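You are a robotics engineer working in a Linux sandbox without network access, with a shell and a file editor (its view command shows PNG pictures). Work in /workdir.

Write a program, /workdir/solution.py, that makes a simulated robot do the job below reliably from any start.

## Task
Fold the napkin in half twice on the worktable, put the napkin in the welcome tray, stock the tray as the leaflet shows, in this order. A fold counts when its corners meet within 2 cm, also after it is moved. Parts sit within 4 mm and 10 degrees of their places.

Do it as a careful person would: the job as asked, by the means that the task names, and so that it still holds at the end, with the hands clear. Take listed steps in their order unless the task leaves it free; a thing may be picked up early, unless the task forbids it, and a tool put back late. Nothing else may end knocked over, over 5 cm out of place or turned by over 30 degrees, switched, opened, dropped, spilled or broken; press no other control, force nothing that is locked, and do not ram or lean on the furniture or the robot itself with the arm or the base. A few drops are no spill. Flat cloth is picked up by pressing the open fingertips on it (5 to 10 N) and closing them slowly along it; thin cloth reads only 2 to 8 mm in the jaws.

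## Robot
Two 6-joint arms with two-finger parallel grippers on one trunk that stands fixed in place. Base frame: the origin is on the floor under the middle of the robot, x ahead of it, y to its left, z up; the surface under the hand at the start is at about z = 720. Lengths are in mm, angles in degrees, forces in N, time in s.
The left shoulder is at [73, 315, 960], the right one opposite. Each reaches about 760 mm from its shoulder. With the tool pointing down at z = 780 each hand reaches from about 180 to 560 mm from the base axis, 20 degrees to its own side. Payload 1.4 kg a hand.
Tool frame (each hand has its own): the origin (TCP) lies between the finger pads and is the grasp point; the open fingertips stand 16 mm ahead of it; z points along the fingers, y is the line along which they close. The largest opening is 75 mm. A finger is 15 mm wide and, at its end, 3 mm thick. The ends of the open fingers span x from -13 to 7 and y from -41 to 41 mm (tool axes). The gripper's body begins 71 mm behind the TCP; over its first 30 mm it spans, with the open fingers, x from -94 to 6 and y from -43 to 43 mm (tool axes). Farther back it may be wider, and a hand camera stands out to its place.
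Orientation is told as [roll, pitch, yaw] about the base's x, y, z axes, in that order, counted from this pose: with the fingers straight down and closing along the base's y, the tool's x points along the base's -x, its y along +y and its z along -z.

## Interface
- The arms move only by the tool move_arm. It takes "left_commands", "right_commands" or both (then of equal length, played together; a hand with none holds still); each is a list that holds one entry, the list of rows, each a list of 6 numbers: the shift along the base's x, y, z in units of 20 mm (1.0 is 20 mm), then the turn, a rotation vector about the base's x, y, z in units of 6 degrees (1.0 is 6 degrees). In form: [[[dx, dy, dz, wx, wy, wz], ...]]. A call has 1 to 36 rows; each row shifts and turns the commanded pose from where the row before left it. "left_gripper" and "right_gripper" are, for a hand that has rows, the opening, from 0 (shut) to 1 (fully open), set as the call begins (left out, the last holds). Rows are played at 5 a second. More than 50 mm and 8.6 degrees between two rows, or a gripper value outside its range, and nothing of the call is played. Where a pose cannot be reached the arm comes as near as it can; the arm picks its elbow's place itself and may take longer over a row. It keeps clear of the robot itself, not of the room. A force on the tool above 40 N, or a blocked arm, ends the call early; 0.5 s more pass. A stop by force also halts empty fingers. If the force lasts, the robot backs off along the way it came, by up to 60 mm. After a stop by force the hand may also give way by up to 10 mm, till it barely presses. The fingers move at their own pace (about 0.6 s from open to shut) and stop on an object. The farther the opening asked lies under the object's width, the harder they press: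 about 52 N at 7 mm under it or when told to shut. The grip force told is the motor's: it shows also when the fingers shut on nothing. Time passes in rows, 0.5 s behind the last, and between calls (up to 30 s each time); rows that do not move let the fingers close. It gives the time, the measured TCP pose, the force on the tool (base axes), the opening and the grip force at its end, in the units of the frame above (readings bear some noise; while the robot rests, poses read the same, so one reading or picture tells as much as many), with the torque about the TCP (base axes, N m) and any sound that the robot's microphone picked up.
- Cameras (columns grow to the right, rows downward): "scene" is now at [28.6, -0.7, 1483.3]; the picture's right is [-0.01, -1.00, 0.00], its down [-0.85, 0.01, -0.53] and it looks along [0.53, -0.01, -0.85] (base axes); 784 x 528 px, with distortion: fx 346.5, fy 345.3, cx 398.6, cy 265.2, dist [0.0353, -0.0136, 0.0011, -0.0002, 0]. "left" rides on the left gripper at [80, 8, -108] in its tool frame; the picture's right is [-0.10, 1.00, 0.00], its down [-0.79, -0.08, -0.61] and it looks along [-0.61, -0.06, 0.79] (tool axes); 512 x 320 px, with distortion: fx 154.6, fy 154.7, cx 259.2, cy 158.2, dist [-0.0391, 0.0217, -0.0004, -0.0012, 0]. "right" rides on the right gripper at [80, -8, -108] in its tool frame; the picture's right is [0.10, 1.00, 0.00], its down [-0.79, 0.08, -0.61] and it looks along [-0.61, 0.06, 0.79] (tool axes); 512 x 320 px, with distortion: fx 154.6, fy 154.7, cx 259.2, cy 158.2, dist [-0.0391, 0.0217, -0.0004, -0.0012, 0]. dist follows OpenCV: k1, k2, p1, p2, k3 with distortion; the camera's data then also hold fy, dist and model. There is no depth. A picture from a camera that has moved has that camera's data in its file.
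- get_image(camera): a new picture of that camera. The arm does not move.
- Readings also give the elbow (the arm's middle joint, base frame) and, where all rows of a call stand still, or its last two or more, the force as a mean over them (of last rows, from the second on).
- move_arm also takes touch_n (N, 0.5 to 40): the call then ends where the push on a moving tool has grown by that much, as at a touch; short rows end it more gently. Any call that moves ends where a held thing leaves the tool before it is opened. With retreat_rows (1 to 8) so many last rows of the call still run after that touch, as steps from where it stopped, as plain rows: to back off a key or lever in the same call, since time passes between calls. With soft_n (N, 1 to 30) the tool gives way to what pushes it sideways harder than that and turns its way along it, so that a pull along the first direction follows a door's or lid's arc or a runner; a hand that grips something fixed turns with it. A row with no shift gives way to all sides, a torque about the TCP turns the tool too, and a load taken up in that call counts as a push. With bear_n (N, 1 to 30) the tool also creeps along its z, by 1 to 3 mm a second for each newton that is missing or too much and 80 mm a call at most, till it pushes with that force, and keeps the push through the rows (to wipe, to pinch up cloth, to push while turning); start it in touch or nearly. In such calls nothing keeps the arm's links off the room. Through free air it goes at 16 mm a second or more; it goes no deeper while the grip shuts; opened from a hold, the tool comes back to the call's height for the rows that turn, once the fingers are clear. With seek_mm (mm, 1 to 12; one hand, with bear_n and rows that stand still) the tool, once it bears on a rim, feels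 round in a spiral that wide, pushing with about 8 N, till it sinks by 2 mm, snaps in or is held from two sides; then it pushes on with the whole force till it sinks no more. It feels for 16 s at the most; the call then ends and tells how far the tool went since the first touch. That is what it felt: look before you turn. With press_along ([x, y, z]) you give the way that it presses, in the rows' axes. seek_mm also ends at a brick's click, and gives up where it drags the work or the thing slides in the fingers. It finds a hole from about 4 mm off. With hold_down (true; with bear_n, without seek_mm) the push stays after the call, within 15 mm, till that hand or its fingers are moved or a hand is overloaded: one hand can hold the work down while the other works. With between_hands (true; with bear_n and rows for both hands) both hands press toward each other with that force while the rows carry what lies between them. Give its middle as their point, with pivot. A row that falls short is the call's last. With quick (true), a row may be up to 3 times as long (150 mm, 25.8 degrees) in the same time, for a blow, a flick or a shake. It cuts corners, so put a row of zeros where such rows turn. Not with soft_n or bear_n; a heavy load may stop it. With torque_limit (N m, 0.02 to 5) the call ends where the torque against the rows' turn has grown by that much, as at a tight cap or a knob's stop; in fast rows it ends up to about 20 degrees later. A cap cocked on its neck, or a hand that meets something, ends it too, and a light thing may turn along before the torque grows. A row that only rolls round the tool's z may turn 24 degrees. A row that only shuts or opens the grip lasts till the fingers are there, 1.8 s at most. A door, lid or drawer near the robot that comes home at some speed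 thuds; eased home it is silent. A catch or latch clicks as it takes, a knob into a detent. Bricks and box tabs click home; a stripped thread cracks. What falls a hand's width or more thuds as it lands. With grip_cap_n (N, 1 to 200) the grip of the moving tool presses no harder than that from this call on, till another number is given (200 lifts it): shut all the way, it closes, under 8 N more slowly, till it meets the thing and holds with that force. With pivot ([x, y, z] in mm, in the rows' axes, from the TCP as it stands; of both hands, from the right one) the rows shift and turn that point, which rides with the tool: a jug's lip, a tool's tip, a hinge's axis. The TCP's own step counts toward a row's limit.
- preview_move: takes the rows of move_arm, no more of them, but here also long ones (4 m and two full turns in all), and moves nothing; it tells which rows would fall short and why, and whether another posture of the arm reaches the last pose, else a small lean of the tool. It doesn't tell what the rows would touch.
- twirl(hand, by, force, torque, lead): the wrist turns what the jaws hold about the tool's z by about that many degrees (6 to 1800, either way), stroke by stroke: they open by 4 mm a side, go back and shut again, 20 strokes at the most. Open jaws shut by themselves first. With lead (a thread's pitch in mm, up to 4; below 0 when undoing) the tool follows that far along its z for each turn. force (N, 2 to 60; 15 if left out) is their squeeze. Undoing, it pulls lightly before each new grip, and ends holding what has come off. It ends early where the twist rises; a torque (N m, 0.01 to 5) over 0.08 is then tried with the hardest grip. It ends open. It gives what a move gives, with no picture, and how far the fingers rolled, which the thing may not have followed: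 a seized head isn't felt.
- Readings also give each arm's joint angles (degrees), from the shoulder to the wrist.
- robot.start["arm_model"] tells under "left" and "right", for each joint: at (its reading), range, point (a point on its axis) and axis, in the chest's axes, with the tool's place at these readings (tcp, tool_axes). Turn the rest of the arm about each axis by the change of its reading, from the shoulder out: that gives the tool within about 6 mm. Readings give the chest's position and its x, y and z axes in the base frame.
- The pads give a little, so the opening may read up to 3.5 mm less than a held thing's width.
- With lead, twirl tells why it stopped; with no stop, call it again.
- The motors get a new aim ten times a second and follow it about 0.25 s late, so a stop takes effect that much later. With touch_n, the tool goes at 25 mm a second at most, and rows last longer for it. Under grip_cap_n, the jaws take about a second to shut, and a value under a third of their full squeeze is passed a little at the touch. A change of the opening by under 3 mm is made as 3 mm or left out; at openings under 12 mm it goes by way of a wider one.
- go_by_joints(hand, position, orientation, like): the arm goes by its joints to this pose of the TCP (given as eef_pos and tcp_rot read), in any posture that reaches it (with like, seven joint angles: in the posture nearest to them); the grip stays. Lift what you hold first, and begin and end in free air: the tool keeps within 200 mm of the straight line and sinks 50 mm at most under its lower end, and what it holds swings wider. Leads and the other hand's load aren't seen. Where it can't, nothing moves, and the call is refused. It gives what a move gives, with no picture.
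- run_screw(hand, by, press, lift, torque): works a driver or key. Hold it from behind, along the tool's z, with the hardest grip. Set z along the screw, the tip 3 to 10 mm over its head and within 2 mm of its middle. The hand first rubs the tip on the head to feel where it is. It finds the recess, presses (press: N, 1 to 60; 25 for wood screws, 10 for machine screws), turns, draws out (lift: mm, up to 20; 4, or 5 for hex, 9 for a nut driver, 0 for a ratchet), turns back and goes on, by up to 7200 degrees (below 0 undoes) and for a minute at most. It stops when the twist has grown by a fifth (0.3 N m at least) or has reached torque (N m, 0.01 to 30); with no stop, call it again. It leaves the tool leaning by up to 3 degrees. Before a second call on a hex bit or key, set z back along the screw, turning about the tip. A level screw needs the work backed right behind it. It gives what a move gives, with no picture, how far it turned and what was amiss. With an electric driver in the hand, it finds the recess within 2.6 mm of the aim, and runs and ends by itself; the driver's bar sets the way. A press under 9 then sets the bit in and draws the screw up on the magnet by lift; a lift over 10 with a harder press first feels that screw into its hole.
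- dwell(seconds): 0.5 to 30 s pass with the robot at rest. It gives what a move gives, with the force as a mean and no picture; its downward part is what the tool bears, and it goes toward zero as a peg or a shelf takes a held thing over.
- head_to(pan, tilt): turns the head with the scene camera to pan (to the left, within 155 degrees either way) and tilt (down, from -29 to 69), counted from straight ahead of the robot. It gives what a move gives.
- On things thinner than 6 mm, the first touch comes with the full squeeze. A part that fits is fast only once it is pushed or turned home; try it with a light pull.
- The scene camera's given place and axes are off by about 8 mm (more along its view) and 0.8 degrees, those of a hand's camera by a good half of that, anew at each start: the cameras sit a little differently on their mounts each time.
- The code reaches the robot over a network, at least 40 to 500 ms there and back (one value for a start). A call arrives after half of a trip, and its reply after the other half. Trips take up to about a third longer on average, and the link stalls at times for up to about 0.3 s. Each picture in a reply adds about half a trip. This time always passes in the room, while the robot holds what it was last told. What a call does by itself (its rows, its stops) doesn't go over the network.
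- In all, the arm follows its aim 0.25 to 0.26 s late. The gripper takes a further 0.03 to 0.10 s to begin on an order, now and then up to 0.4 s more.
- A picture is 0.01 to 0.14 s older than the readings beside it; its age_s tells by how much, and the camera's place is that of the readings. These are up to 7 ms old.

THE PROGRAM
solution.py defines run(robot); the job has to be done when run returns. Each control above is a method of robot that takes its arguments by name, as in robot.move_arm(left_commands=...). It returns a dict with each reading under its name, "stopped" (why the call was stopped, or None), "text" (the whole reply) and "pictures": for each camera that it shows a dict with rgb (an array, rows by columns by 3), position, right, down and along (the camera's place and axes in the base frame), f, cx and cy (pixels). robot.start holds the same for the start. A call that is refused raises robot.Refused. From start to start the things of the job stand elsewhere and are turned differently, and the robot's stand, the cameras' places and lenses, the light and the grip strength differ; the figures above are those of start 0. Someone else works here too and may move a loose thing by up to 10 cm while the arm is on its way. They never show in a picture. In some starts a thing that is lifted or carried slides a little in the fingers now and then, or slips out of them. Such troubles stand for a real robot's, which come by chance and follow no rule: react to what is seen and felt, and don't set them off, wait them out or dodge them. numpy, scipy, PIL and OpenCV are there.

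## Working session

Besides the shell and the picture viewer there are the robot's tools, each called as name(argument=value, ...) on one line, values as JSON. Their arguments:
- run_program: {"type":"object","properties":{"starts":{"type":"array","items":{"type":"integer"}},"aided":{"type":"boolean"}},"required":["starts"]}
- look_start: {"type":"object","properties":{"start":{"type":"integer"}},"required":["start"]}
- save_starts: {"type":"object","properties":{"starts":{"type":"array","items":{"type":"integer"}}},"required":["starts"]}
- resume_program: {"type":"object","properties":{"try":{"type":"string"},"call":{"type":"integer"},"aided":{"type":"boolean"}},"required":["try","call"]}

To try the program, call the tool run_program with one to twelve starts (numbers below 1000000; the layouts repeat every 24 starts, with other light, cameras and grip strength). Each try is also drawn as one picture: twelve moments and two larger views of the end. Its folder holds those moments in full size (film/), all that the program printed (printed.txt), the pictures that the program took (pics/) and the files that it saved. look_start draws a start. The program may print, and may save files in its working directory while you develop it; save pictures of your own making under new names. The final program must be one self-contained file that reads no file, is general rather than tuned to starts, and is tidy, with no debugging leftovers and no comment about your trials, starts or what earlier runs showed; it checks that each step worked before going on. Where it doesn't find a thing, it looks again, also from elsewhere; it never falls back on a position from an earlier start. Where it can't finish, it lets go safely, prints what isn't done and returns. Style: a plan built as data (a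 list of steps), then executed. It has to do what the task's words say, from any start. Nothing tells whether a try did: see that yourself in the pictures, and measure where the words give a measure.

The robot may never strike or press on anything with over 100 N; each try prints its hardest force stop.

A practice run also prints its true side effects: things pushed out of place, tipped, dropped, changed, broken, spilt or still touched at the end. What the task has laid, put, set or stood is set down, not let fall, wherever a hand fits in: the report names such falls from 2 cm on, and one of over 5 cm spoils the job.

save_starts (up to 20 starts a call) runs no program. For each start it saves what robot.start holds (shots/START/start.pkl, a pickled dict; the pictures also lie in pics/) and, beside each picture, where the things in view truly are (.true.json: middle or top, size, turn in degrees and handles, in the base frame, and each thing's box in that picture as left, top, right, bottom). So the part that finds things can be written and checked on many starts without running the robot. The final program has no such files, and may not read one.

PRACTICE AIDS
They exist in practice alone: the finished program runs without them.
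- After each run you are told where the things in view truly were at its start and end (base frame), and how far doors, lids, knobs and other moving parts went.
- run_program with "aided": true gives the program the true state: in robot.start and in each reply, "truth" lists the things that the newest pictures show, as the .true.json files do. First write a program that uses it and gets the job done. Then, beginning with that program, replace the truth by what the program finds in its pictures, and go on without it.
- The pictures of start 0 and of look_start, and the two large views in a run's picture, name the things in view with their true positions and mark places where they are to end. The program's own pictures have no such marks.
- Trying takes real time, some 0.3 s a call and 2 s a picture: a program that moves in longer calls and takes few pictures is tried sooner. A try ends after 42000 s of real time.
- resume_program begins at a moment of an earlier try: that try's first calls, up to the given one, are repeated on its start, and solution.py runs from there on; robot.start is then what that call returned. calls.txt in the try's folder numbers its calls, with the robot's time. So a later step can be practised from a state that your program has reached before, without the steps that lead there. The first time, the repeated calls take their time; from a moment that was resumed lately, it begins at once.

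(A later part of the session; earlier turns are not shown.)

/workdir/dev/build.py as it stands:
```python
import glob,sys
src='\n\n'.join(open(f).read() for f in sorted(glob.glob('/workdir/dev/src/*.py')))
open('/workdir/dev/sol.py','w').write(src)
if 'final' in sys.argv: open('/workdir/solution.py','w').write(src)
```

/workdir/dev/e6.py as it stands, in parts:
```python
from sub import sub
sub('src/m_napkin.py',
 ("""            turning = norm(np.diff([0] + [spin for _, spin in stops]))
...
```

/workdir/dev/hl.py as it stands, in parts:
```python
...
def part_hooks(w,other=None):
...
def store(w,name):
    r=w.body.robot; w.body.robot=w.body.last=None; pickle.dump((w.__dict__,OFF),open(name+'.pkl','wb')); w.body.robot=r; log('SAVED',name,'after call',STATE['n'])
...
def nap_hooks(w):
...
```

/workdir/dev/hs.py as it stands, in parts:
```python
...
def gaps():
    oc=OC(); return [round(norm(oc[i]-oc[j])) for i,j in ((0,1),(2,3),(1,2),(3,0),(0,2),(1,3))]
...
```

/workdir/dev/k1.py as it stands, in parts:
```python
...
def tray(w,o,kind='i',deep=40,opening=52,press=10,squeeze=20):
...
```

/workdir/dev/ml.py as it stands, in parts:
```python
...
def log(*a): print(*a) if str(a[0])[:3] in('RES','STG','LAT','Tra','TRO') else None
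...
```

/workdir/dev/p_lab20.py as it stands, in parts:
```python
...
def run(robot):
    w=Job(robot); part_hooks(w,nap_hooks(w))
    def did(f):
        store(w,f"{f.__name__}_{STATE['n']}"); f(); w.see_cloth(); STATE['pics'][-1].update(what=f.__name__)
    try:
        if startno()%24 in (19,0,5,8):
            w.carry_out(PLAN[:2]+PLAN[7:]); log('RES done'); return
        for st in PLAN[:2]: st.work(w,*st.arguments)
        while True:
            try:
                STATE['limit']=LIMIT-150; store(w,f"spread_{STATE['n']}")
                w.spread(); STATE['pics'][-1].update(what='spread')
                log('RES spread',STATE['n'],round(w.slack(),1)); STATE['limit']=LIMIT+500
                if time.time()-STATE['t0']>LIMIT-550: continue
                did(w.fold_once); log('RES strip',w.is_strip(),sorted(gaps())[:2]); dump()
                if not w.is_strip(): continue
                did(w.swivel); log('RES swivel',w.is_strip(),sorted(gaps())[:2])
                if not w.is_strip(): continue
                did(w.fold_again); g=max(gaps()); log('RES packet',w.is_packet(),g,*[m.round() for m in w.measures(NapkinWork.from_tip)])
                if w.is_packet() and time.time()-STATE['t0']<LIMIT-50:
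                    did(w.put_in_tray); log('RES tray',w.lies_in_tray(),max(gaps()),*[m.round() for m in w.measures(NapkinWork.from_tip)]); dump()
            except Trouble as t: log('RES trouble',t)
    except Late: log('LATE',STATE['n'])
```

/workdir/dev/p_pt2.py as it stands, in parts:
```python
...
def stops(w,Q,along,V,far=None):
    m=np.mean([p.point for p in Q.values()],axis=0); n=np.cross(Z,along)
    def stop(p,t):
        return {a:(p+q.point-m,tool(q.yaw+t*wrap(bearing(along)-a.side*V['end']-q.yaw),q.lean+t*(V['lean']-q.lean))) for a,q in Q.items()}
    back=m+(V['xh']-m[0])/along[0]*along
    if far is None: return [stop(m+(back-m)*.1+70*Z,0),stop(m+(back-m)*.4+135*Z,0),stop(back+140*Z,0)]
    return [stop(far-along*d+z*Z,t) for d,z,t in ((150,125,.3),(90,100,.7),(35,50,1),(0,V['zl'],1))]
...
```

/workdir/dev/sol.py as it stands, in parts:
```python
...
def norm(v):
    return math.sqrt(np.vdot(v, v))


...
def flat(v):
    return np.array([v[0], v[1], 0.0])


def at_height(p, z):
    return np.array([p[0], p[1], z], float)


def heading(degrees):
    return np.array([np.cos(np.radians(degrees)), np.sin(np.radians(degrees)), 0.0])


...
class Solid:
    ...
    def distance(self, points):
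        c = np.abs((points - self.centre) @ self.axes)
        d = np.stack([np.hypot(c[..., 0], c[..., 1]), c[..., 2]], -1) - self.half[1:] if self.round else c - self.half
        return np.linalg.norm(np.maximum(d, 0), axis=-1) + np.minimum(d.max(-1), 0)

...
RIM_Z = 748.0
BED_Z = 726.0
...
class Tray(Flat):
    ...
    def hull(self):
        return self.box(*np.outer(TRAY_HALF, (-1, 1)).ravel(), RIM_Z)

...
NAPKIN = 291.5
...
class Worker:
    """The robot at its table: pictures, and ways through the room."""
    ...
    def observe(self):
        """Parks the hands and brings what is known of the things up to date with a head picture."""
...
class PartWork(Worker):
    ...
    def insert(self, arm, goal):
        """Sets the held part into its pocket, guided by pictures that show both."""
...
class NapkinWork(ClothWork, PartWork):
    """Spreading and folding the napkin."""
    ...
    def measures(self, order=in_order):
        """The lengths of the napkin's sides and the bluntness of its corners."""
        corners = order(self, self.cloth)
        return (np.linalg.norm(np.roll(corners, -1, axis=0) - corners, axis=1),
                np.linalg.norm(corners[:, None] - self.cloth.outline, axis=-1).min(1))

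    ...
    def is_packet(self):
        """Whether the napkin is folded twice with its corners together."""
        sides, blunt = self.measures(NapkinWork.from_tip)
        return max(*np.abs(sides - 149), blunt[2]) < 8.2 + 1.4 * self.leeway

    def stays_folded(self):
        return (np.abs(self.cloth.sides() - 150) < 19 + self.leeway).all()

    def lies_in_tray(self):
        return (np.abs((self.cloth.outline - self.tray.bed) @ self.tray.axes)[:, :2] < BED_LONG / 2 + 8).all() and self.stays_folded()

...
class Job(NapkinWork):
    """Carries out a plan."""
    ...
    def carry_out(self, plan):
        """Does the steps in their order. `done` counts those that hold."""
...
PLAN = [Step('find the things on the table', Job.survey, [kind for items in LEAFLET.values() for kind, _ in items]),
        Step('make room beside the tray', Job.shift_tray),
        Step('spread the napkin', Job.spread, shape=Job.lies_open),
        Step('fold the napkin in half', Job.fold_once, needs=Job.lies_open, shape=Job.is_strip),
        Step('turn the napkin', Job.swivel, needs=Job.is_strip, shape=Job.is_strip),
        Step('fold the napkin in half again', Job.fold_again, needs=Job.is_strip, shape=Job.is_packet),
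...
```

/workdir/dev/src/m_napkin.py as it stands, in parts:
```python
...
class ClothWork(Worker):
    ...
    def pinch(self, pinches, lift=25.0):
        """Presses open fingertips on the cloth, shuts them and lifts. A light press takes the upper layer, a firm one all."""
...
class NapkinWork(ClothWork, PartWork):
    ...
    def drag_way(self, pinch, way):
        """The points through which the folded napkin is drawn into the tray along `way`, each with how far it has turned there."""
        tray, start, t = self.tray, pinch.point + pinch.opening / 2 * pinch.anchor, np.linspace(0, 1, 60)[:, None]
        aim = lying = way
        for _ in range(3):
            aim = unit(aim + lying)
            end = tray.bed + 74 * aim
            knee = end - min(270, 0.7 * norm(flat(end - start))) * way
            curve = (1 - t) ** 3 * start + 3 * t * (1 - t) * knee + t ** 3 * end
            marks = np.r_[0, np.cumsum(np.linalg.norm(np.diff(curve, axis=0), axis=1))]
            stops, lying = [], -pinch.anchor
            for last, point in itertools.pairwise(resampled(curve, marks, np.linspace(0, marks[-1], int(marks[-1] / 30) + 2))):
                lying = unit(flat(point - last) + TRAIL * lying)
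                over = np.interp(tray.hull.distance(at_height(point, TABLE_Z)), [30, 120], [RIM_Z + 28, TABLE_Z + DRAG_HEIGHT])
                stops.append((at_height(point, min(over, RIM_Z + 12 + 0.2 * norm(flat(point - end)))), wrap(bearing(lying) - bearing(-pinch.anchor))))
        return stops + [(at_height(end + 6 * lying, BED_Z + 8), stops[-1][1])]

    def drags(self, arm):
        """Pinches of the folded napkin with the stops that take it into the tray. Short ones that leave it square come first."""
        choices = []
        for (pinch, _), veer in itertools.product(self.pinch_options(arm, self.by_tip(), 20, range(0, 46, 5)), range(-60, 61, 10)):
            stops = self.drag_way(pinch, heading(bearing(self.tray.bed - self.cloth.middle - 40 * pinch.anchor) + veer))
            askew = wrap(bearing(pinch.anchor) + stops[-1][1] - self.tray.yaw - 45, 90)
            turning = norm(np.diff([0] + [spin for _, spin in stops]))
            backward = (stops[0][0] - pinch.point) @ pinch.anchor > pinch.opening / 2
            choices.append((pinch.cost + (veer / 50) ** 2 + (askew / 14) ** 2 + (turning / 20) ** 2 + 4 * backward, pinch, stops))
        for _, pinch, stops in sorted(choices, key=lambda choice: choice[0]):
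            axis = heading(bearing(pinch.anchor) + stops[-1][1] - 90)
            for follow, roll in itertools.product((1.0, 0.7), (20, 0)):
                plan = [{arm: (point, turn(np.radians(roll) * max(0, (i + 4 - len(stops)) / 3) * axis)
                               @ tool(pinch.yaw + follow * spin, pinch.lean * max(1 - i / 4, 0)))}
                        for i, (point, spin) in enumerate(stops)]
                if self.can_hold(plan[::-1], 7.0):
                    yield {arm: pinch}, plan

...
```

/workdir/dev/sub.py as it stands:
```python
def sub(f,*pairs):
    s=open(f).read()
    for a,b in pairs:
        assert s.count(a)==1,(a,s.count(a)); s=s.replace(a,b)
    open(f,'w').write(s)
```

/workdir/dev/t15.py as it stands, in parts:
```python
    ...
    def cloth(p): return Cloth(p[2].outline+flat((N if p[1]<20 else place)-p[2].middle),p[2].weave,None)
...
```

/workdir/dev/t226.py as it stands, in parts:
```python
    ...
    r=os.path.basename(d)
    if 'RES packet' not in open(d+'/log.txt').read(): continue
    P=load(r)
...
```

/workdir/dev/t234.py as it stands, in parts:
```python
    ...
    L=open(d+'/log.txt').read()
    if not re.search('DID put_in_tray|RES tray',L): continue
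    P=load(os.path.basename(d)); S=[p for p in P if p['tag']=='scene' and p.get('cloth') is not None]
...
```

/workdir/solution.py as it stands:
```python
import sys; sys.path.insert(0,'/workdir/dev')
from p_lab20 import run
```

```bash
cd /workdir/dev; cat > e7.py <<'EOF'
from sub import sub
sub('src/m_napkin.py',
 ("""            backward = (stops[0][0] - pinch.point) @ pinch.anchor > pinch.opening / 2
""",""),(" + 4 * backward",""),
 ('''        """The points through which the folded napkin is drawn into the tray along `way`, each with how far it has turned there."""
''','''        """The points through which the folded napkin is drawn into the tray along `way`, each with how far it has turned there.

        One that is nearly in is drawn on toward the nearest corner.
        """
'''),
 ("""        aim = lying = way
""","""        if tray.hull.distance(self.cloth.middle + Z) < 0:
            aim = min((heading(tray.yaw + angle) for angle in range(45, 360, 90)), key=pinch.anchor.dot)
            return [(at_height(tray.bed + far * aim, z), 0) for far, z in ((80, RIM_Z + 6), (88, BED_Z + 8))]
        aim = lying = way
"""))
EOF
python e7.py; python build.py; python t234.py; time timeout 560 python mn.py 2>&1 | sed 's/ gap .*//' | sed -E 's/^([0-9]+: cpu [0-9]+).*(swivel.*)/\1 \2/' | cut -c1-200
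```

```text
1183 0 lean 10 pred -127 askew 0 [ 0. 14. 14. 14. 14. 14. 14. 27. 41. 54. 56. 56. 56. 56. 56. 56. 52. 46. 40. 14.]
1183 1 lean 5 pred -127 askew 0 [ 6. 34. 14.]
1183 0 lean 0 pred -123 askew 4 [ 0. 14. 14. 15. 28. 42. 55. 56. 56. 56. 56. 56. 56. 52. 46. 40. 14.]
1183 1 lean 10 pred -127 askew 0 [ 6. 34. 14.]
1207 0 lean 10 pred -127 askew 1 [ 0. 14. 14. 14. 14. 14. 14. 27. 41. 54. 56. 56. 56. 56. 56. 56. 52. 46. 40. 14.]
1207 1 lean 0 pred -127 askew 0 [ 6. 34. 14.]
0: cpu 15 swivel -95 | lay2e@[481.   0.] | [35, 35] | tray lean 5 way -65 askew -6
1: cpu 17 swivel -95 | lay2e@[475. -90.] | [35, 35] | tray lean 0 way -126 askew 8
2: cpu 13 swivel -95 | lay2e@[520.   0.] | [35, 35] | tray lean 15 way -71 askew -4
3: cpu 17 swivel -95 | lay2e@[466.   0.] | [35, 35] | tray lean 5 way -96 askew 5
4: cpu 17 swivel -80 | lay2e@[534.  30.] | [35, 35] | tray lean 20 way -80 askew -10
5: cpu 15 swivel -95 | lay2e@[472.   0.] | [35, 35] | tray lean 5 way -48 askew -3
6: cpu 16 swivel -95 | lay2e@[493.   0.] | [35, 35] | tray lean 10 way -101 askew 4
7: cpu 71 swivel -66 | lay2e@[533. -25.] | [35, 35] | tray lean 15 way -127 askew -1
8: cpu 18 swivel -95 | bell:l0>S c1 | lay2e@[472. -10.] | [35, 35] | tray lean 5 way -71 askew -7
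9: cpu 21 swivel -65 | lay2e@[526.  -5.] | [35, 35] | tray lean 15 way -69 askew -7
10: cpu 15 swivel -95 | lay2e@[491.   0.] | [35, 35] | tray lean 10 way -59 askew -7
11: cpu 19 swivel -95 | bell:l-0>S c1 | lay2e@[470.   0.] | [35, 35] | tray lean 5 way -116 askew 10
12: cpu 14 swivel -95 | lay2e@[526.  25.] | [35, 35] | tray lean 20 way -124 askew 4
13: cpu 15 swivel -95 | lay2e@[432.   0.] | [35, 35] | tray lean 0 way -53 askew -8
14: cpu 17 swivel -95 | lay2e@[425.   0.] | [35, 35] | tray lean 0 way -54 askew 3
15: cpu 16 swivel -80 | lay2e@[523.  15.] | [25, 40] | tray lean 15 way -130 askew 10
16: cpu 17 swivel -95 | lay2e@[425.   0.] | [35, 35] | tray lean 0 way -37 askew -6
17: cpu 15 swivel -95 | lay2e@[464.  45.] | [35, 35] | tray lean 10 way -132 askew 5
18: cpu 15 swivel -95 | lay2e@[466.   0.] | [35, 35] | tray lean 5 way -115 askew 6
19: cpu 17 swivel -95 | lay2e@[483.   0.] | [35, 35] | tray lean 5 way -119 askew 5
20: cpu 20 swivel -65 | lay2e@[ 491. -115.] | [35, 35] | tray lean 0 way -128 askew 10
21: cpu 15 swivel -95 | lay2e@[476.   0.] | [35, 35] | tray lean 5 way -124 askew 5
22: cpu 16 swivel -95 | lay2e@[522.   0.] | [35, 35] | tray lean 15 way -135 askew 9
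23: cpu 16 swivel -95 | lay2e@[441.   0.] | [35, 35] | tray lean 0 way -58 askew 1
real	3m48.192s
user	7m17.158s
sys	0m4.645s
```

```bash
cd /workdir/dev; cat > p_lab21.py <<'EOF'
import sys; sys.path.insert(0,'/workdir/dev')
from hl import *
import hs
class Late(BaseException): pass
def el(): return time.time()-STATE['t0']
_s=Worker.observe
def see(s):
    if el()>STATE.get('limit',5100): raise Late
    return _s(s)
Worker.observe=see
NapkinWork.haste=property(lambda s: np.interp(el(),[2900,4300],[0.1,0.95]))
def G():
    try: return max(gaps())
    except Exception: return 99
def packet(w):
    r=w.is_packet(); log('RES packet',r,G(),*[m.round() for m in w.measures(NapkinWork.from_tip)])
    return r or G()<32 or el()>2800 and w.cloth.area<.4*NAPKIN**2
def intray(w):
    r=w.lies_in_tray(); log('RES tray',r,G(),*[m.round() for m in w.measures(NapkinWork.from_tip)],np.abs((w.cloth.outline-w.tray.bed)@w.tray.axes)[:,:2].max(0).round())
    STATE['again']=r and G()>20 and el()<2800
    return r and not STATE['again'] or el()>2800 and not w.stays_folded() and norm(flat(w.cloth.middle-w.tray.bed))<50
def needs(w): return not STATE.pop('again',0) and (w.stays_folded() or el()>2800 and w.cloth.area<.4*NAPKIN**2)
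def stored(f):
    @functools.wraps(f)
    def g(w,*a): store(w,f"{f.__name__}_{STATE['n']}"); return f(w,*a)
    return g
@guarded
def run(robot):
    w=Job(robot); part_hooks(w,nap_hooks(w))
    P=[PLAN[0]]+[replace(s,work=stored(s.work)) for s in PLAN[1:]]
    P[5]=replace(P[5],shape=packet); P[6]=replace(P[6],shape=intray,needs=needs)
    try: w.carry_out(P[:7]); log('RES napkin done',G())
    except (Late,Trouble) as t: log('RES napkin late',t)
    STATE['limit']=6900
    try: w.carry_out(P[7:]); w.observe(); log('RES done',G())
    except (Late,Trouble) as t: log('RES parts late',t)
EOF
cat ml.py | cut -c1-200; timeout 200 python ml.py p_lab21 12 2>&1 | tail -8 | cut -c1-200; printf "import sys; sys.path.insert(0,'/workdir/dev')\nfrom p_lab21 import run\n" > ../solution.py; df -h /workdir | tail -1
```

```text
"""dry run of a lab on the mock: ml.py LAB N"""
import mn; from mn import *
import importlib,os,hl,hs
lab=importlib.import_module(sys.argv[1]); n=int(sys.argv[2]); box={}
_made=mn.made; hs.STATE['pics'].append(dict(tag='scene')); hl.log=lambda *a:None
def grab(n,J): box['w'],box['m']=_made(n,J); box['J']=J; box['w'].carry_out=lambda p:None; return box['w'],box['m']
mn.made=grab; mn.one(n); w=box['w']; del w.carry_out
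os.makedirs(f'/tmp/ml_start{n}',exist_ok=True); os.chdir(f'/tmp/ml_start{n}')
hs.STATE['truth']=[dict(name='napkin',centre=[400,0,720],own_corners=[[400,0,720],[405,0,720],[405,5,720],[400,5,720]])]
def log(*a): print(*a) if str(a[0])[:3] in('RES','STG','LAT','Tra','TRO') else None
def keep(v,tag,**k): hs.STATE['pics'].append(dict(tag=tag,**k))
def store(w,name): pickle.dumps({k:v for k,v in w.__dict__.items() if k not in('body','observe')})
for M in(lab,hl,hs): M.log,M.keep,M.store=log,keep,store
hs.STATE['stripes']=(0,None,None); keep(None,'scene'); lab.Job=lambda r:w; lab.PLAN=[replace(PLAN[0],work=lambda *a:None)]+PLAN[1:]; Arm.own_pixels=lambda s:None
lab.run(box['m']); print(w.note,box['m'].report())
/dev/vda        252G   32G   50G  39% /
```

```bash
cd /workdir/dev; sed -i 's/+PLAN\[1:\]; Arm.own/+[replace(st,work=getattr(box["J"],st.work.__name__)) for st in PLAN[1:]]; Arm.own/' ml.py; timeout 60 python -u ml.py p_lab21 13 2>&1 | tail -8 | cut -c1-300
```

```text
RES packet True 7 [148. 148. 148. 148.] [0. 0. 0. 0.]
RES packet True 7 [148. 148. 148. 148.] [0. 0. 0. 0.]
RES tray True 7 [148. 148. 148. 148.] [0. 0. 0. 0.] [84. 84.]
RES tray True 7 [148. 148. 148. 148.] [0. 0. 0. 0.] [84. 84.]
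RES napkin done 7
RES done 7
['shift[-20. -77.] r536', 'lay2@[562.   4.]', 'lay2e@[492.   0.]', 'swivel -95', 'lay2e@[432.   0.]', '[35, 35]', 'tray lean 0 way -53 askew -8', 'flask~:l30>L c2', 'cranb~:l29>L c3 4s', 'apric:r30>P c2', 'honey:l0>S c0', 'heart:l-5>S c0', 'bell:l0>S c0', 'cup:l-0>S c0', 'cup:l-0>S c0', 'shift[19. 7
```

run_program(starts=[1236,1237,1238,1239,1240,1241,1242,1243,1244,1245,1246,1247], aided=true)

```text
start 1236: the program ran to its end; ended at 2681 s after 1228 calls; force stops 1, the hardest at 40 N; side effects: none; picture: runs/133_start1236/film.png
truly, at the start (base frame, mm): napkin middle [507.0, 90.0, 742.0], its own corners [[512.0, 88.0, 720.0], [553.0, 10.0, 725.0], [451.0, 56.0, 721.0], [514.0, 182.0, 721.0]], 20% lying open; worktable top [710.0, 45.0, 720.0], turned -90.0 degrees; welcome tray top [476.0, -158.0, 726.0], turned -173.0 degrees; welcome tray middle [484.0, -220.0, 734.0], turned -173.0 degrees; schnapps flask middle [739.0, 458.0, 740.0], turned -86.0 degrees; cranberry jam jar middle [662.0, 263.0, 740.0], turned 9.0 degrees; apricot jam jar middle [397.0, 311.0, 753.0], turned 63.0 degrees; little honey jar middle [552.0, 342.0, 753.0], turned -86.0 degrees; pewter cup middle [659.0, 370.0, 751.0], turned 114.0 degrees; pewter cup middle [460.0, 437.0, 751.0], turned -21.0 degrees; souvenir cow bell middle [478.0, 337.0, 757.0], turned -86.0 degrees; wooden heart middle [587.0, 460.0, 759.0], turned -92.0 degrees; pantry board middle [515.0, 380.0, 724.0], turned -86.0 degrees
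truly, at the end (base frame, mm): napkin middle [453.0, -183.0, 730.0], its own corners [[515.0, -101.0, 735.0], [458.0, -89.0, 739.0], [495.0, -101.0, 729.0], [518.0, -102.0, 732.0]], 28% lying open; worktable top [710.0, 45.0, 720.0], turned -90.0 degrees; welcome tray top [477.0, -184.0, 726.0], turned -173.0 degrees; welcome tray middle [485.0, -246.0, 734.0], turned -173.0 degrees; schnapps flask middle [584.0, -379.0, 787.0], turned 130.0 degrees; cranberry jam jar middle [530.0, -389.0, 750.0], turned 175.0 degrees; apricot jam jar middle [475.0, -394.0, 750.0], turned -119.0 degrees; little honey jar middle [420.0, -401.0, 750.0], turned -147.0 degrees; pewter cup middle [575.0, -313.0, 748.0], turned 147.0 degrees; pewter cup middle [415.0, -334.0, 748.0], turned -122.0 degrees; souvenir cow bell middle [523.0, -321.0, 754.0], turned -173.0 degrees; wooden heart middle [467.0, -327.0, 756.0], turned -174.0 degrees

start 1237: the program ran to its end; ended at 3136 s after 1232 calls; force stops 0; side effects: none; picture: runs/133_start1237/film.png
truly, at the start (base frame, mm): napkin middle [454.0, -25.0, 744.0], its own corners [[460.0, -11.0, 721.0], [500.0, -105.0, 721.0], [404.0, -33.0, 721.0], [461.0, 56.0, 721.0]], 20% lying open; worktable top [660.0, -55.0, 720.0], turned -90.0 degrees; welcome tray top [493.0, -224.0, 726.0], turned 180.0 degrees; welcome tray middle [492.0, -287.0, 734.0], turned 180.0 degrees; schnapps flask middle [686.0, 344.0, 740.0], turned 92.0 degrees; cranberry jam jar middle [660.0, 233.0, 740.0], turned -89.0 degrees; apricot jam jar middle [358.0, 226.0, 753.0], turned -20.0 degrees; little honey jar middle [495.0, 243.0, 753.0], turned -88.0 degrees; pewter cup middle [485.0, 360.0, 751.0], turned 12.0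 degrees; pewter cup middle [418.0, 320.0, 751.0], turned -88.0 degrees; souvenir cow bell middle [363.0, 360.0, 757.0], turned 123.0 degrees; wooden heart middle [320.0, 304.0, 759.0], turned -89.0 degrees; pantry board middle [459.0, 282.0, 724.0], turned -88.0 degrees
truly, at the end (base frame, mm): napkin middle [494.0, -259.0, 730.0], its own corners [[434.0, -181.0, 731.0], [437.0, -181.0, 727.0], [440.0, -180.0, 729.0], [446.0, -196.0, 734.0]], 26% lying open; worktable top [660.0, -55.0, 720.0], turned -90.0 degrees; welcome tray top [488.0, -247.0, 726.0], turned -180.0 degrees; welcome tray middle [489.0, -310.0, 734.0], turned -180.0 degrees; schnapps flask middle [573.0, -455.0, 787.0], turned 84.0 degrees; cranberry jam jar middle [518.0, -457.0, 750.0], turned -88.0 degrees; apricot jam jar middle [464.0, -458.0, 750.0], turned -101.0 degrees; little honey jar middle [409.0, -457.0, 750.0], turned -170.0 degrees; pewter cup middle [407.0, -389.0, 748.0], turned -91.0 degrees; pewter cup middle [572.0, -387.0, 748.0], turned -91.0 degrees; souvenir cow bell middle [515.0, -387.0, 754.0], turned 180.0 degrees; wooden heart middle [461.0, -390.0, 756.0], turned -180.0 degrees

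start 1238: the program ran to its end; ended at 2836 s after 1264 calls; force stops 0; side effects: none; picture: runs/133_start1238/film.png
truly, at the start (base frame, mm): napkin middle [407.0, 90.0, 742.0], its own corners [[412.0, 88.0, 720.0], [453.0, 10.0, 725.0], [351.0, 56.0, 721.0], [414.0, 182.0, 721.0]], 20% lying open; worktable top [610.0, 45.0, 720.0], turned -90.0 degrees; welcome tray top [616.0, -349.0, 726.0], turned 78.0 degrees; welcome tray middle [554.0, -336.0, 734.0], turned 78.0 degrees; schnapps flask middle [561.0, 532.0, 740.0], turned -4.0 degrees; cranberry jam jar middle [539.0, 293.0, 753.0], turned -7.0 degrees; apricot jam jar middle [273.0, 306.0, 753.0], turned 5.0 degrees; little honey jar middle [439.0, 336.0, 753.0], turned -92.0 degrees; pewter cup middle [518.0, 502.0, 736.0], turned 0.0 degrees; pewter cup middle [367.0, 419.0, 751.0], turned -92.0 degrees; souvenir cow bell middle [265.0, 375.0, 757.0], turned -2.0 degrees; wooden heart middle [297.0, 422.0, 759.0], turned -92.0 degrees; pantry board middle [405.0, 378.0, 724.0], turned -92.0 degrees
truly, at the end (base frame, mm): napkin middle [547.0, -19.0, 733.0], its own corners [[438.0, -44.0, 735.0], [526.0, -78.0, 737.0], [597.0, -47.0, 722.0], [524.0, 47.0, 721.0]], 20% lying open; worktable top [610.0, 45.0, 720.0], turned -90.0 degrees; welcome tray top [616.0, -349.0, 726.0], turned 78.0 degrees; welcome tray middle [554.0, -336.0, 734.0], turned 78.0 degrees; schnapps flask middle [396.0, -388.0, 787.0], turned 151.0 degrees; cranberry jam jar middle [407.0, -333.0, 750.0], turned -87.0 degrees; apricot jam jar middle [416.0, -278.0, 750.0], turned -136.0 degrees; little honey jar middle [430.0, -225.0, 750.0], turned 178.0 degrees; pewter cup middle [493.0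, -239.0, 748.0], turned -54.0 degrees; pewter cup middle [460.0, -401.0, 748.0], turned 78.0 degrees; souvenir cow bell middle [472.0, -346.0, 754.0], turned -101.0 degrees; wooden heart middle [484.0, -292.0, 756.0], turned 78.0 degrees; pantry board middle [405.0, 378.0, 724.0], turned -92.0 degrees
truly, parts that move: yellow avalanche beacon mode dial turns from 0 (shut) to 120 (open) degrees: 0 at the start, 0 to 0 on the way, 0 at the end; ski bench wax drawer slides from 0 (shut) to 440 (open) mm: 0 at the start, 0 to 0 on the way, 0 at the end; entrance door lever turns from 0 (shut) to 35 (open) degrees: -0 at the start, -0 to -0 on the way, -0 at the end

start 1239: the program ran to its end; ended at 2683 s after 1077 calls; force stops 0; side effects: none; picture: runs/133_start1239/film.png
truly, at the start (base frame, mm): napkin middle [507.0, -60.0, 742.0], its own corners [[512.0, -62.0, 720.0], [553.0, -140.0, 725.0], [451.0, -94.0, 721.0], [514.0, 32.0, 721.0]], 20% lying open; worktable top [710.0, -105.0, 720.0], turned -90.0 degrees; welcome tray top [545.0, -476.0, 726.0], turned -4.0 degrees; welcome tray middle [549.0, -413.0, 734.0], turned -4.0 degrees; schnapps flask middle [635.0, 318.0, 790.0], turned -113.0 degrees; cranberry jam jar middle [474.0, 312.0, 753.0], turned -102.0 degrees; apricot jam jar middle [382.0, 152.0, 753.0], turned -159.0 degrees; little honey jar middle [563.0, 196.0, 753.0], turned -88.0 degrees; pewter cup middle [379.0, 249.0, 751.0], turned -171.0 degrees; pewter cup middle [551.0, 310.0, 751.0], turned 51.0 degrees; souvenir cow bell middle [488.0, 194.0, 757.0], turned -88.0 degrees; wooden heart middle [405.0, 305.0, 759.0], turned -119.0 degrees
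truly, at the end (base frame, mm): napkin middle [543.0, -481.0, 731.0], its own corners [[490.0, -397.0, 727.0], [516.0, -391.0, 730.0], [516.0, -389.0, 729.0], [497.0, -398.0, 732.0]], 26% lying open; worktable top [710.0, -105.0, 720.0], turned -90.0 degrees; welcome tray top [522.0, -477.0, 726.0], turned -5.0 degrees; welcome tray middle [527.0, -414.0, 734.0], turned -5.0 degrees; schnapps flask middle [457.0, -263.0, 787.0], turned 170.0 degrees; cranberry jam jar middle [511.0, -266.0, 750.0], turned -160.0 degrees; apricot jam jar middle [569.0, -272.0, 750.0], turned -106.0 degrees; little honey jar middle [624.0, -278.0, 750.0], turned 138.0 degrees; pewter cup middle [615.0, -343.0, 748.0], turned 141.0 degrees; pewter cup middle [452.0, -328.0, 748.0], turned -90.0 degrees; souvenir cow bell middle [509.0, -333.0, 754.0], turned -5.0 degrees; wooden heart middle [565.0, -338.0, 756.0], turned 175.0 degrees

start 1240: the program ran to its end; ended at 2956 s after 1129 calls; force stops 0; side effects: none; picture: runs/133_start1240/film.png
truly, at the start (base frame, mm): napkin middle [407.0, 40.0, 742.0], its own corners [[412.0, 38.0, 720.0], [453.0, -40.0, 725.0], [351.0, 6.0, 721.0], [414.0, 132.0, 721.0]], 20% lying open; worktable top [610.0, -5.0, 720.0], turned -90.0 degrees; welcome tray top [545.0, -390.0, 726.0], turned 104.0 degrees; welcome tray middle [483.0, -405.0, 734.0], turned 104.0 degrees; schnapps flask middle [539.0, 496.0, 740.0], turned 2.0 degrees; cranberry jam jar middle [551.0, 266.0, 753.0], turned 166.0 degrees; apricot jam jar middle [261.0, 265.0, 753.0], turned -21.0 degrees; little honey jar middle [445.0, 290.0, 753.0], turned -90.0 degrees; pewter cup middle [278.0, 411.0, 751.0], turned 143.0 degrees; pewter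 cup middle [370.0, 370.0, 751.0], turned -90.0 degrees; souvenir cow bell middle [370.0, 290.0, 757.0], turned -90.0 degrees; wooden heart middle [267.0, 329.0, 759.0], turned -140.0 degrees; pantry board middle [410.0, 330.0, 724.0], turned -90.0 degrees
truly, at the end (base frame, mm): napkin middle [409.0, 4.0, 726.0], its own corners [[514.0, 126.0, 726.0], [516.0, -90.0, 724.0], [305.0, -76.0, 729.0], [315.0, 111.0, 721.0]], 69% lying open; worktable top [610.0, -5.0, 720.0], turned -90.0 degrees; welcome tray top [545.0, -390.0, 726.0], turned 104.0 degrees; welcome tray middle [483.0, -405.0, 734.0], turned 104.0 degrees; schnapps flask middle [363.0, -522.0, 787.0], turned 107.0 degrees; cranberry jam jar middle [350.0, -466.0, 750.0], turned -137.0 degrees; apricot jam jar middle [337.0, -414.0, 750.0], turned -157.0 degrees; little honey jar middle [323.0, -362.0, 750.0], turned 162.0 degrees; pewter cup middle [389.0, -345.0, 748.0], turned -33.0 degrees; pewter cup middle [428.0, -503.0, 748.0], turned -107.0 degrees; souvenir cow bell middle [414.0, -449.0, 754.0], turned -76.0 degrees; wooden heart middle [402.0, -396.0, 756.0], turned -76.0 degrees

start 1241: the program ran to its end; ended at 2565 s after 1008 calls; force stops 0; side effects: none; picture: runs/133_start1241/film.png
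truly, at the start (base frame, mm): napkin middle [457.0, 90.0, 742.0], its own corners [[462.0, 88.0, 720.0], [503.0, 10.0, 725.0], [401.0, 56.0, 721.0], [464.0, 182.0, 721.0]], 20% lying open; worktable top [660.0, 45.0, 720.0], turned -90.0 degrees; welcome tray top [471.0, -310.0, 726.0], turned -2.0 degrees; welcome tray middle [474.0, -247.0, 734.0], turned -2.0 degrees; schnapps flask middle [688.0, 488.0, 740.0], turned 134.0 degrees; cranberry jam jar middle [660.0, 306.0, 740.0], turned -88.0 degrees; apricot jam jar middle [304.0, 279.0, 749.0], turned 84.0 degrees; little honey jar middle [495.0, 340.0, 753.0], turned -90.0 degrees; pewter cup middle [325.0, 385.0, 751.0], turned -87.0 degrees; pewter cup middle [471.0, 451.0, 751.0], turned -35.0 degrees; souvenir cow bell middle [353.0, 446.0, 757.0], turned -103.0 degrees; wooden heart middle [647.0, 407.0, 730.0], turned -75.0 degrees; pantry board middle [460.0, 380.0, 724.0], turned -90.0 degrees
truly, at the end (base frame, mm): napkin middle [431.0, 112.0, 723.0], its own corners [[386.0, 278.0, 724.0], [358.0, -12.0, 722.0], [377.0, -48.0, 726.0], [356.0, 243.0, 726.0]], 53% lying open; worktable top [660.0, 45.0, 720.0], turned -90.0 degrees; welcome tray top [471.0, -310.0, 726.0], turned -2.0 degrees; welcome tray middle [474.0, -247.0, 734.0], turned -2.0 degrees; schnapps flask middle [573.0, 148.0, 740.0], turned -160.0 degrees; cranberry jam jar middle [660.0, 306.0, 740.0], turned -88.0 degrees; apricot jam jar middle [370.0, 538.0, 744.0], turned 149.0 degrees; souvenir cow bell middle [353.0, 446.0, 757.0], turned -103.0 degrees; welcome tray leaflet middle [801.0, 18.0, 853.0], turned -84.0 degrees; pantry board middle [460.0, 380.0, 724.0], turned -90.0 degrees

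start 1242: the program ran to its end; ended at 2180 s after 903 calls; force stops 0; side effects: none; picture: runs/133_start1242/film.png
truly, at the start (base frame, mm): napkin middle [457.0, 40.0, 742.0], its own corners [[462.0, 38.0, 720.0], [503.0, -40.0, 725.0], [401.0, 6.0, 721.0], [464.0, 132.0, 721.0]], 20% lying open; worktable top [660.0, -5.0, 720.0], turned -90.0 degrees; welcome tray top [477.0, -402.0, 726.0], turned 14.0 degrees; welcome tray middle [462.0, -341.0, 734.0], turned 14.0 degrees; schnapps flask middle [398.0, 492.0, 740.0], turned 4.0 degrees; cranberry jam jar middle [559.0, 401.0, 753.0], turned 155.0 degrees; apricot jam jar middle [326.0, 255.0, 753.0], turned -78.0 degrees; little honey jar middle [495.0, 294.0, 753.0], turned -88.0 degrees; pewter cup middle [492.0, 374.0, 751.0], turned -88.0 degrees; pewter cup middle [601.0, 328.0, 751.0], turned -132.0 degrees; souvenir cow bell middle [420.0, 291.0, 757.0], turned -88.0 degrees; wooden heart middle [339.0, 343.0, 759.0], turned 8.0 degrees; pantry board middle [458.0, 332.0, 724.0], turned -88.0 degrees
truly, at the end (base frame, mm): napkin middle [471.0, -408.0, 731.0], its own corners [[531.0, -332.0, 728.0], [530.0, -334.0, 729.0], [531.0, -325.0, 727.0], [529.0, -331.0, 737.0]], 26% lying open; worktable top [660.0, -5.0, 720.0], turned -90.0 degrees; welcome tray top [477.0, -402.0, 726.0], turned 14.0 degrees; welcome tray middle [462.0, -341.0, 734.0], turned 14.0 degrees; schnapps flask middle [346.0, -220.0, 787.0], turned -73.0 degrees; cranberry jam jar middle [401.0, -205.0, 750.0], turned -157.0 degrees; apricot jam jar middle [454.0, -192.0, 750.0], turned -105.0 degrees; little honey jar middle [507.0, -181.0, 750.0], turned 173.0 degrees; pewter cup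 middle [522.0, -247.0, 748.0], turned 156.0 degrees; pewter cup middle [362.0, -284.0, 748.0], turned -135.0 degrees; souvenir cow bell middle [419.0, -272.0, 754.0], turned -166.0 degrees; wooden heart middle [472.0, -258.0, 756.0], turned 15.0 degrees

start 1243: the program ran to its end; ended at 2954 s after 1022 calls; force stops 1, the hardest at 40 N; side effects: none; picture: runs/133_start1243/film.png
truly, at the start (base frame, mm): napkin middle [507.0, -10.0, 742.0], its own corners [[512.0, -12.0, 720.0], [553.0, -90.0, 725.0], [451.0, -44.0, 721.0], [514.0, 82.0, 721.0]], 20% lying open; worktable top [710.0, -55.0, 720.0], turned -90.0 degrees; welcome tray top [550.0, -429.0, 726.0], turned 11.0 degrees; welcome tray middle [537.0, -367.0, 734.0], turned 11.0 degrees; schnapps flask middle [648.0, 323.0, 790.0], turned -95.0 degrees; cranberry jam jar middle [621.0, 251.0, 753.0], turned -89.0 degrees; apricot jam jar middle [401.0, 247.0, 753.0], turned -89.0 degrees; little honey jar middle [546.0, 250.0, 753.0], turned -89.0 degrees; pewter cup middle [551.0, 364.0, 751.0], turned 53.0 degrees; pewter cup middle [470.0, 328.0, 751.0], turned -89.0 degrees; souvenir cow bell middle [396.0, 151.0, 736.0], turned 9.0 degrees; wooden heart middle [329.0, 349.0, 735.0], turned 8.0 degrees; pantry board middle [510.0, 289.0, 724.0], turned -89.0 degrees
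truly, at the end (base frame, mm): napkin middle [486.0, 8.0, 723.0], its own corners [[347.0, -144.0, 721.0], [635.0, -112.0, 721.0], [629.0, 154.0, 723.0], [350.0, 134.0, 732.0]], 91% lying open; worktable top [710.0, -55.0, 720.0], turned -90.0 degrees; welcome tray top [550.0, -429.0, 726.0], turned 11.0 degrees; welcome tray middle [537.0, -367.0, 734.0], turned 11.0 degrees; schnapps flask middle [427.0, -241.0, 787.0], turned -169.0 degrees; cranberry jam jar middle [585.0, 472.0, 744.0], turned -62.0 degrees; apricot jam jar middle [534.0, -218.0, 750.0], turned -145.0 degrees; little honey jar middle [589.0, -209.0, 750.0], turned -169.0 degrees; pewter cup middle [360.0, 437.0, 742.0], turned 16.0 degrees; pewter cup middle [395.0, 299.0, 751.0], turned -86.0 degrees; souvenir cow bell middle [680.0, 122.0, 748.0], turned 113.0 degrees; wooden heart middle [329.0, 349.0, 735.0], turned 8.0 degrees

start 1244: the program ran to its end; ended at 2465 s after 993 calls; force stops 0; side effects: none; picture: runs/133_start1244/film.png
truly, at the start (base frame, mm): napkin middle [507.0, -110.0, 742.0], its own corners [[512.0, -112.0, 720.0], [553.0, -190.0, 725.0], [451.0, -144.0, 721.0], [514.0, -18.0, 721.0]], 20% lying open; worktable top [710.0, -155.0, 720.0], turned -90.0 degrees; welcome tray top [565.0, -354.0, 726.0], turned 177.0 degrees; welcome tray middle [562.0, -417.0, 734.0], turned 177.0 degrees; schnapps flask middle [637.0, 217.0, 790.0], turned -96.0 degrees; cranberry jam jar middle [645.0, 45.0, 740.0], turned 170.0 degrees; apricot jam jar middle [401.0, 195.0, 753.0], turned -173.0 degrees; little honey jar middle [554.0, 145.0, 753.0], turned -96.0 degrees; pewter cup middle [561.0, 312.0, 736.0], turned -4.0 degrees; pewter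 cup middle [487.0, 232.0, 751.0], turned -96.0 degrees; souvenir cow bell middle [479.0, 153.0, 757.0], turned -96.0 degrees; wooden heart middle [435.0, 268.0, 759.0], turned -135.0 degrees
truly, at the end (base frame, mm): napkin middle [462.0, -107.0, 725.0], its own corners [[327.0, -218.0, 721.0], [568.0, -244.0, 721.0], [616.0, 32.0, 721.0], [347.0, 22.0, 721.0]], 77% lying open; worktable top [710.0, -155.0, 720.0], turned -90.0 degrees; welcome tray top [456.0, -413.0, 726.0], turned 178.0 degrees; welcome tray middle [454.0, -476.0, 734.0], turned 178.0 degrees; schnapps flask middle [598.0, -634.0, 747.0], turned 25.0 degrees; cranberry jam jar middle [420.0, 367.0, 740.0], turned 177.0 degrees; apricot jam jar middle [401.0, 195.0, 753.0], turned -173.0 degrees; little honey jar middle [554.0, 145.0, 753.0], turned -96.0 degrees; pewter cup middle [561.0, 312.0, 736.0], turned -4.0 degrees; pewter cup middle [487.0, 232.0, 751.0], turned -96.0 degrees; souvenir cow bell middle [479.0, 153.0, 757.0], turned -96.0 degrees; wooden heart middle [435.0, 268.0, 759.0], turned -135.0 degrees

start 1245: the program ran to its end; ended at 3052 s after 1166 calls; force stops 0; side effects: none; picture: runs/133_start1245/film.png
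truly, at the start (base frame, mm): napkin middle [457.0, 90.0, 742.0], its own corners [[462.0, 88.0, 720.0], [503.0, 10.0, 725.0], [401.0, 56.0, 721.0], [464.0, 182.0, 721.0]], 20% lying open; worktable top [660.0, 45.0, 720.0], turned -90.0 degrees; welcome tray top [414.0, -233.0, 726.0], turned -84.0 degrees; welcome tray middle [476.0, -227.0, 734.0], turned -84.0 degrees; schnapps flask middle [650.0, 537.0, 740.0], turned -29.0 degrees; cranberry jam jar middle [659.0, 307.0, 740.0], turned 88.0 degrees; apricot jam jar middle [350.0, 340.0, 753.0], turned -90.0 degrees; little honey jar middle [495.0, 340.0, 753.0], turned -90.0 degrees; pewter cup middle [505.0, 513.0, 736.0], turned -2.0 degrees; pewter cup middle [420.0, 420.0, 751.0], turned -90.0 degrees; souvenir cow bell middle [420.0, 340.0, 757.0], turned -90.0 degrees; wooden heart middle [328.0, 401.0, 759.0], turned -170.0 degrees; pantry board middle [460.0, 380.0, 724.0], turned -90.0 degrees
truly, at the end (base frame, mm): napkin middle [391.0, 75.0, 726.0], its own corners [[261.0, -9.0, 732.0], [490.0, -50.0, 721.0], [529.0, 188.0, 721.0], [279.0, 203.0, 721.0]], 72% lying open; welcome tray top [414.0, -244.0, 726.0], turned -87.0 degrees; welcome tray middle [477.0, -241.0, 734.0], turned -87.0 degrees; schnapps flask middle [618.0, -152.0, 787.0], turned -6.0 degrees; cranberry jam jar middle [609.0, 41.0, 740.0], turned 149.0 degrees; pewter cup middle [505.0, 513.0, 736.0], turned -2.0 degrees; pewter cup middle [420.0, 420.0, 751.0], turned -90.0 degrees; wooden heart middle [328.0, 401.0, 759.0], turned -170.0 degrees; welcome tray leaflet middle [804.0, -9.0, 853.0], turned -83.0 degrees; pantry board middle [460.0, 380.0, 724.0], turned -90.0 degrees

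start 1246: the program ran to its end; ended at 2519 s after 1147 calls; force stops 0; side effects: none; picture: runs/133_start1246/film.png
truly, at the start (base frame, mm): napkin middle [507.0, -10.0, 742.0], its own corners [[512.0, -12.0, 720.0], [553.0, -90.0, 725.0], [451.0, -44.0, 721.0], [514.0, 82.0, 721.0]], 20% lying open; worktable top [710.0, -55.0, 720.0], turned -90.0 degrees; welcome tray top [488.0, -397.0, 726.0], turned -100.0 degrees; welcome tray middle [550.0, -408.0, 734.0], turned -100.0 degrees; schnapps flask middle [611.0, 434.0, 740.0], turned 1.0 degrees; cranberry jam jar middle [620.0, 240.0, 753.0], turned -90.0 degrees; apricot jam jar middle [388.0, 218.0, 753.0], turned -89.0 degrees; little honey jar middle [313.0, 330.0, 739.0], turned -91.0 degrees; pewter cup middle [545.0, 320.0, 751.0], turned -90.0 degrees; pewter cup middle [473.0, 347.0, 751.0], turned 90.0 degrees; souvenir cow bell middle [470.0, 240.0, 757.0], turned -90.0 degrees; wooden heart middle [412.0, 352.0, 759.0], turned 38.0 degrees; pantry board middle [510.0, 280.0, 724.0], turned -90.0 degrees
truly, at the end (base frame, mm): napkin middle [464.0, -401.0, 730.0], its own corners [[548.0, -348.0, 732.0], [524.0, -333.0, 740.0], [537.0, -355.0, 747.0], [552.0, -349.0, 727.0]], 26% lying open; worktable top [710.0, -55.0, 720.0], turned -90.0 degrees; welcome tray top [459.0, -388.0, 726.0], turned -100.0 degrees; welcome tray middle [521.0, -399.0, 734.0], turned -100.0 degrees; schnapps flask middle [680.0, -344.0, 787.0], turned -65.0 degrees; cranberry jam jar middle [668.0, -399.0, 750.0], turned -79.0 degrees; apricot jam jar middle [661.0, -452.0, 750.0], turned -163.0 degrees; little honey jar middle [651.0, -507.0, 750.0], turned 101.0 degrees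; pewter cup middle [613.0, -333.0, 748.0], turned 161.0 degrees; pewter cup middle [584.0, -493.0, 748.0], turned -64.0 degrees; souvenir cow bell middle [603.0, -386.0, 754.0], turned -107.0 degrees; wooden heart middle [594.0, -442.0, 756.0], turned -100.0 degrees

start 1247: the program ran to its end; ended at 2342 s after 1048 calls; force stops 0; side effects: none; picture: runs/133_start1247/film.png
truly, at the start (base frame, mm): napkin middle [457.0, -10.0, 742.0], its own corners [[462.0, -12.0, 720.0], [503.0, -90.0, 725.0], [401.0, -44.0, 721.0], [464.0, 82.0, 721.0]], 20% lying open; worktable top [660.0, -55.0, 720.0], turned -90.0 degrees; welcome tray top [659.0, -459.0, 726.0], turned 76.0 degrees; welcome tray middle [598.0, -443.0, 734.0], turned 76.0 degrees; schnapps flask middle [585.0, 361.0, 790.0], turned 56.0 degrees; cranberry jam jar middle [659.0, 256.0, 740.0], turned 86.0 degrees; apricot jam jar middle [326.0, 237.0, 753.0], turned -28.0 degrees; little honey jar middle [495.0, 240.0, 753.0], turned -90.0 degrees; pewter cup middle [495.0, 320.0, 751.0], turned -90.0 degrees; pewter cup middle [398.0, 348.0, 751.0], turned -89.0 degrees; souvenir cow bell middle [458.0, 421.0, 736.0], turned -5.0 degrees; wooden heart middle [340.0, 342.0, 759.0], turned 108.0 degrees; pantry board middle [460.0, 280.0, 724.0], turned -90.0 degrees
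truly, at the end (base frame, mm): napkin middle [678.0, -460.0, 730.0], its own corners [[618.0, -376.0, 733.0], [645.0, -360.0, 727.0], [630.0, -385.0, 734.0], [625.0, -380.0, 734.0]], 28% lying open; worktable top [660.0, -55.0, 720.0], turned -90.0 degrees; welcome tray top [659.0, -459.0, 726.0], turned 76.0 degrees; welcome tray middle [598.0, -443.0, 734.0], turned 76.0 degrees; schnapps flask middle [437.0, -488.0, 787.0], turned 180.0 degrees; cranberry jam jar middle [451.0, -435.0, 750.0], turned 2.0 degrees; apricot jam jar middle [462.0, -379.0, 750.0], turned -160.0 degrees; little honey jar middle [478.0, -327.0, 750.0], turned -159.0 degrees; pewter cup middle [501.0, -503.0, 748.0], turned 117.0 degrees; pewter cup middle [542.0, -344.0, 748.0], turned -167.0 degrees; souvenir cow bell middle [514.0, -449.0, 754.0], turned 76.0 degrees; wooden heart middle [528.0, -395.0, 756.0], turned 75.0 degrees
truly, parts that move: yellow avalanche beacon mode dial turns from 0 (shut) to 120 (open) degrees: 0 at the start, 0 to 0 on the way, 0 at the end; ski bench wax drawer slides from 0 (shut) to 440 (open) mm: 0 at the start, 0 to 0 on the way, 0 at the end; entrance door lever turns from 0 (shut) to 35 (open) degrees: -0 at the start, -0 to -0 on the way, -0 at the end
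```

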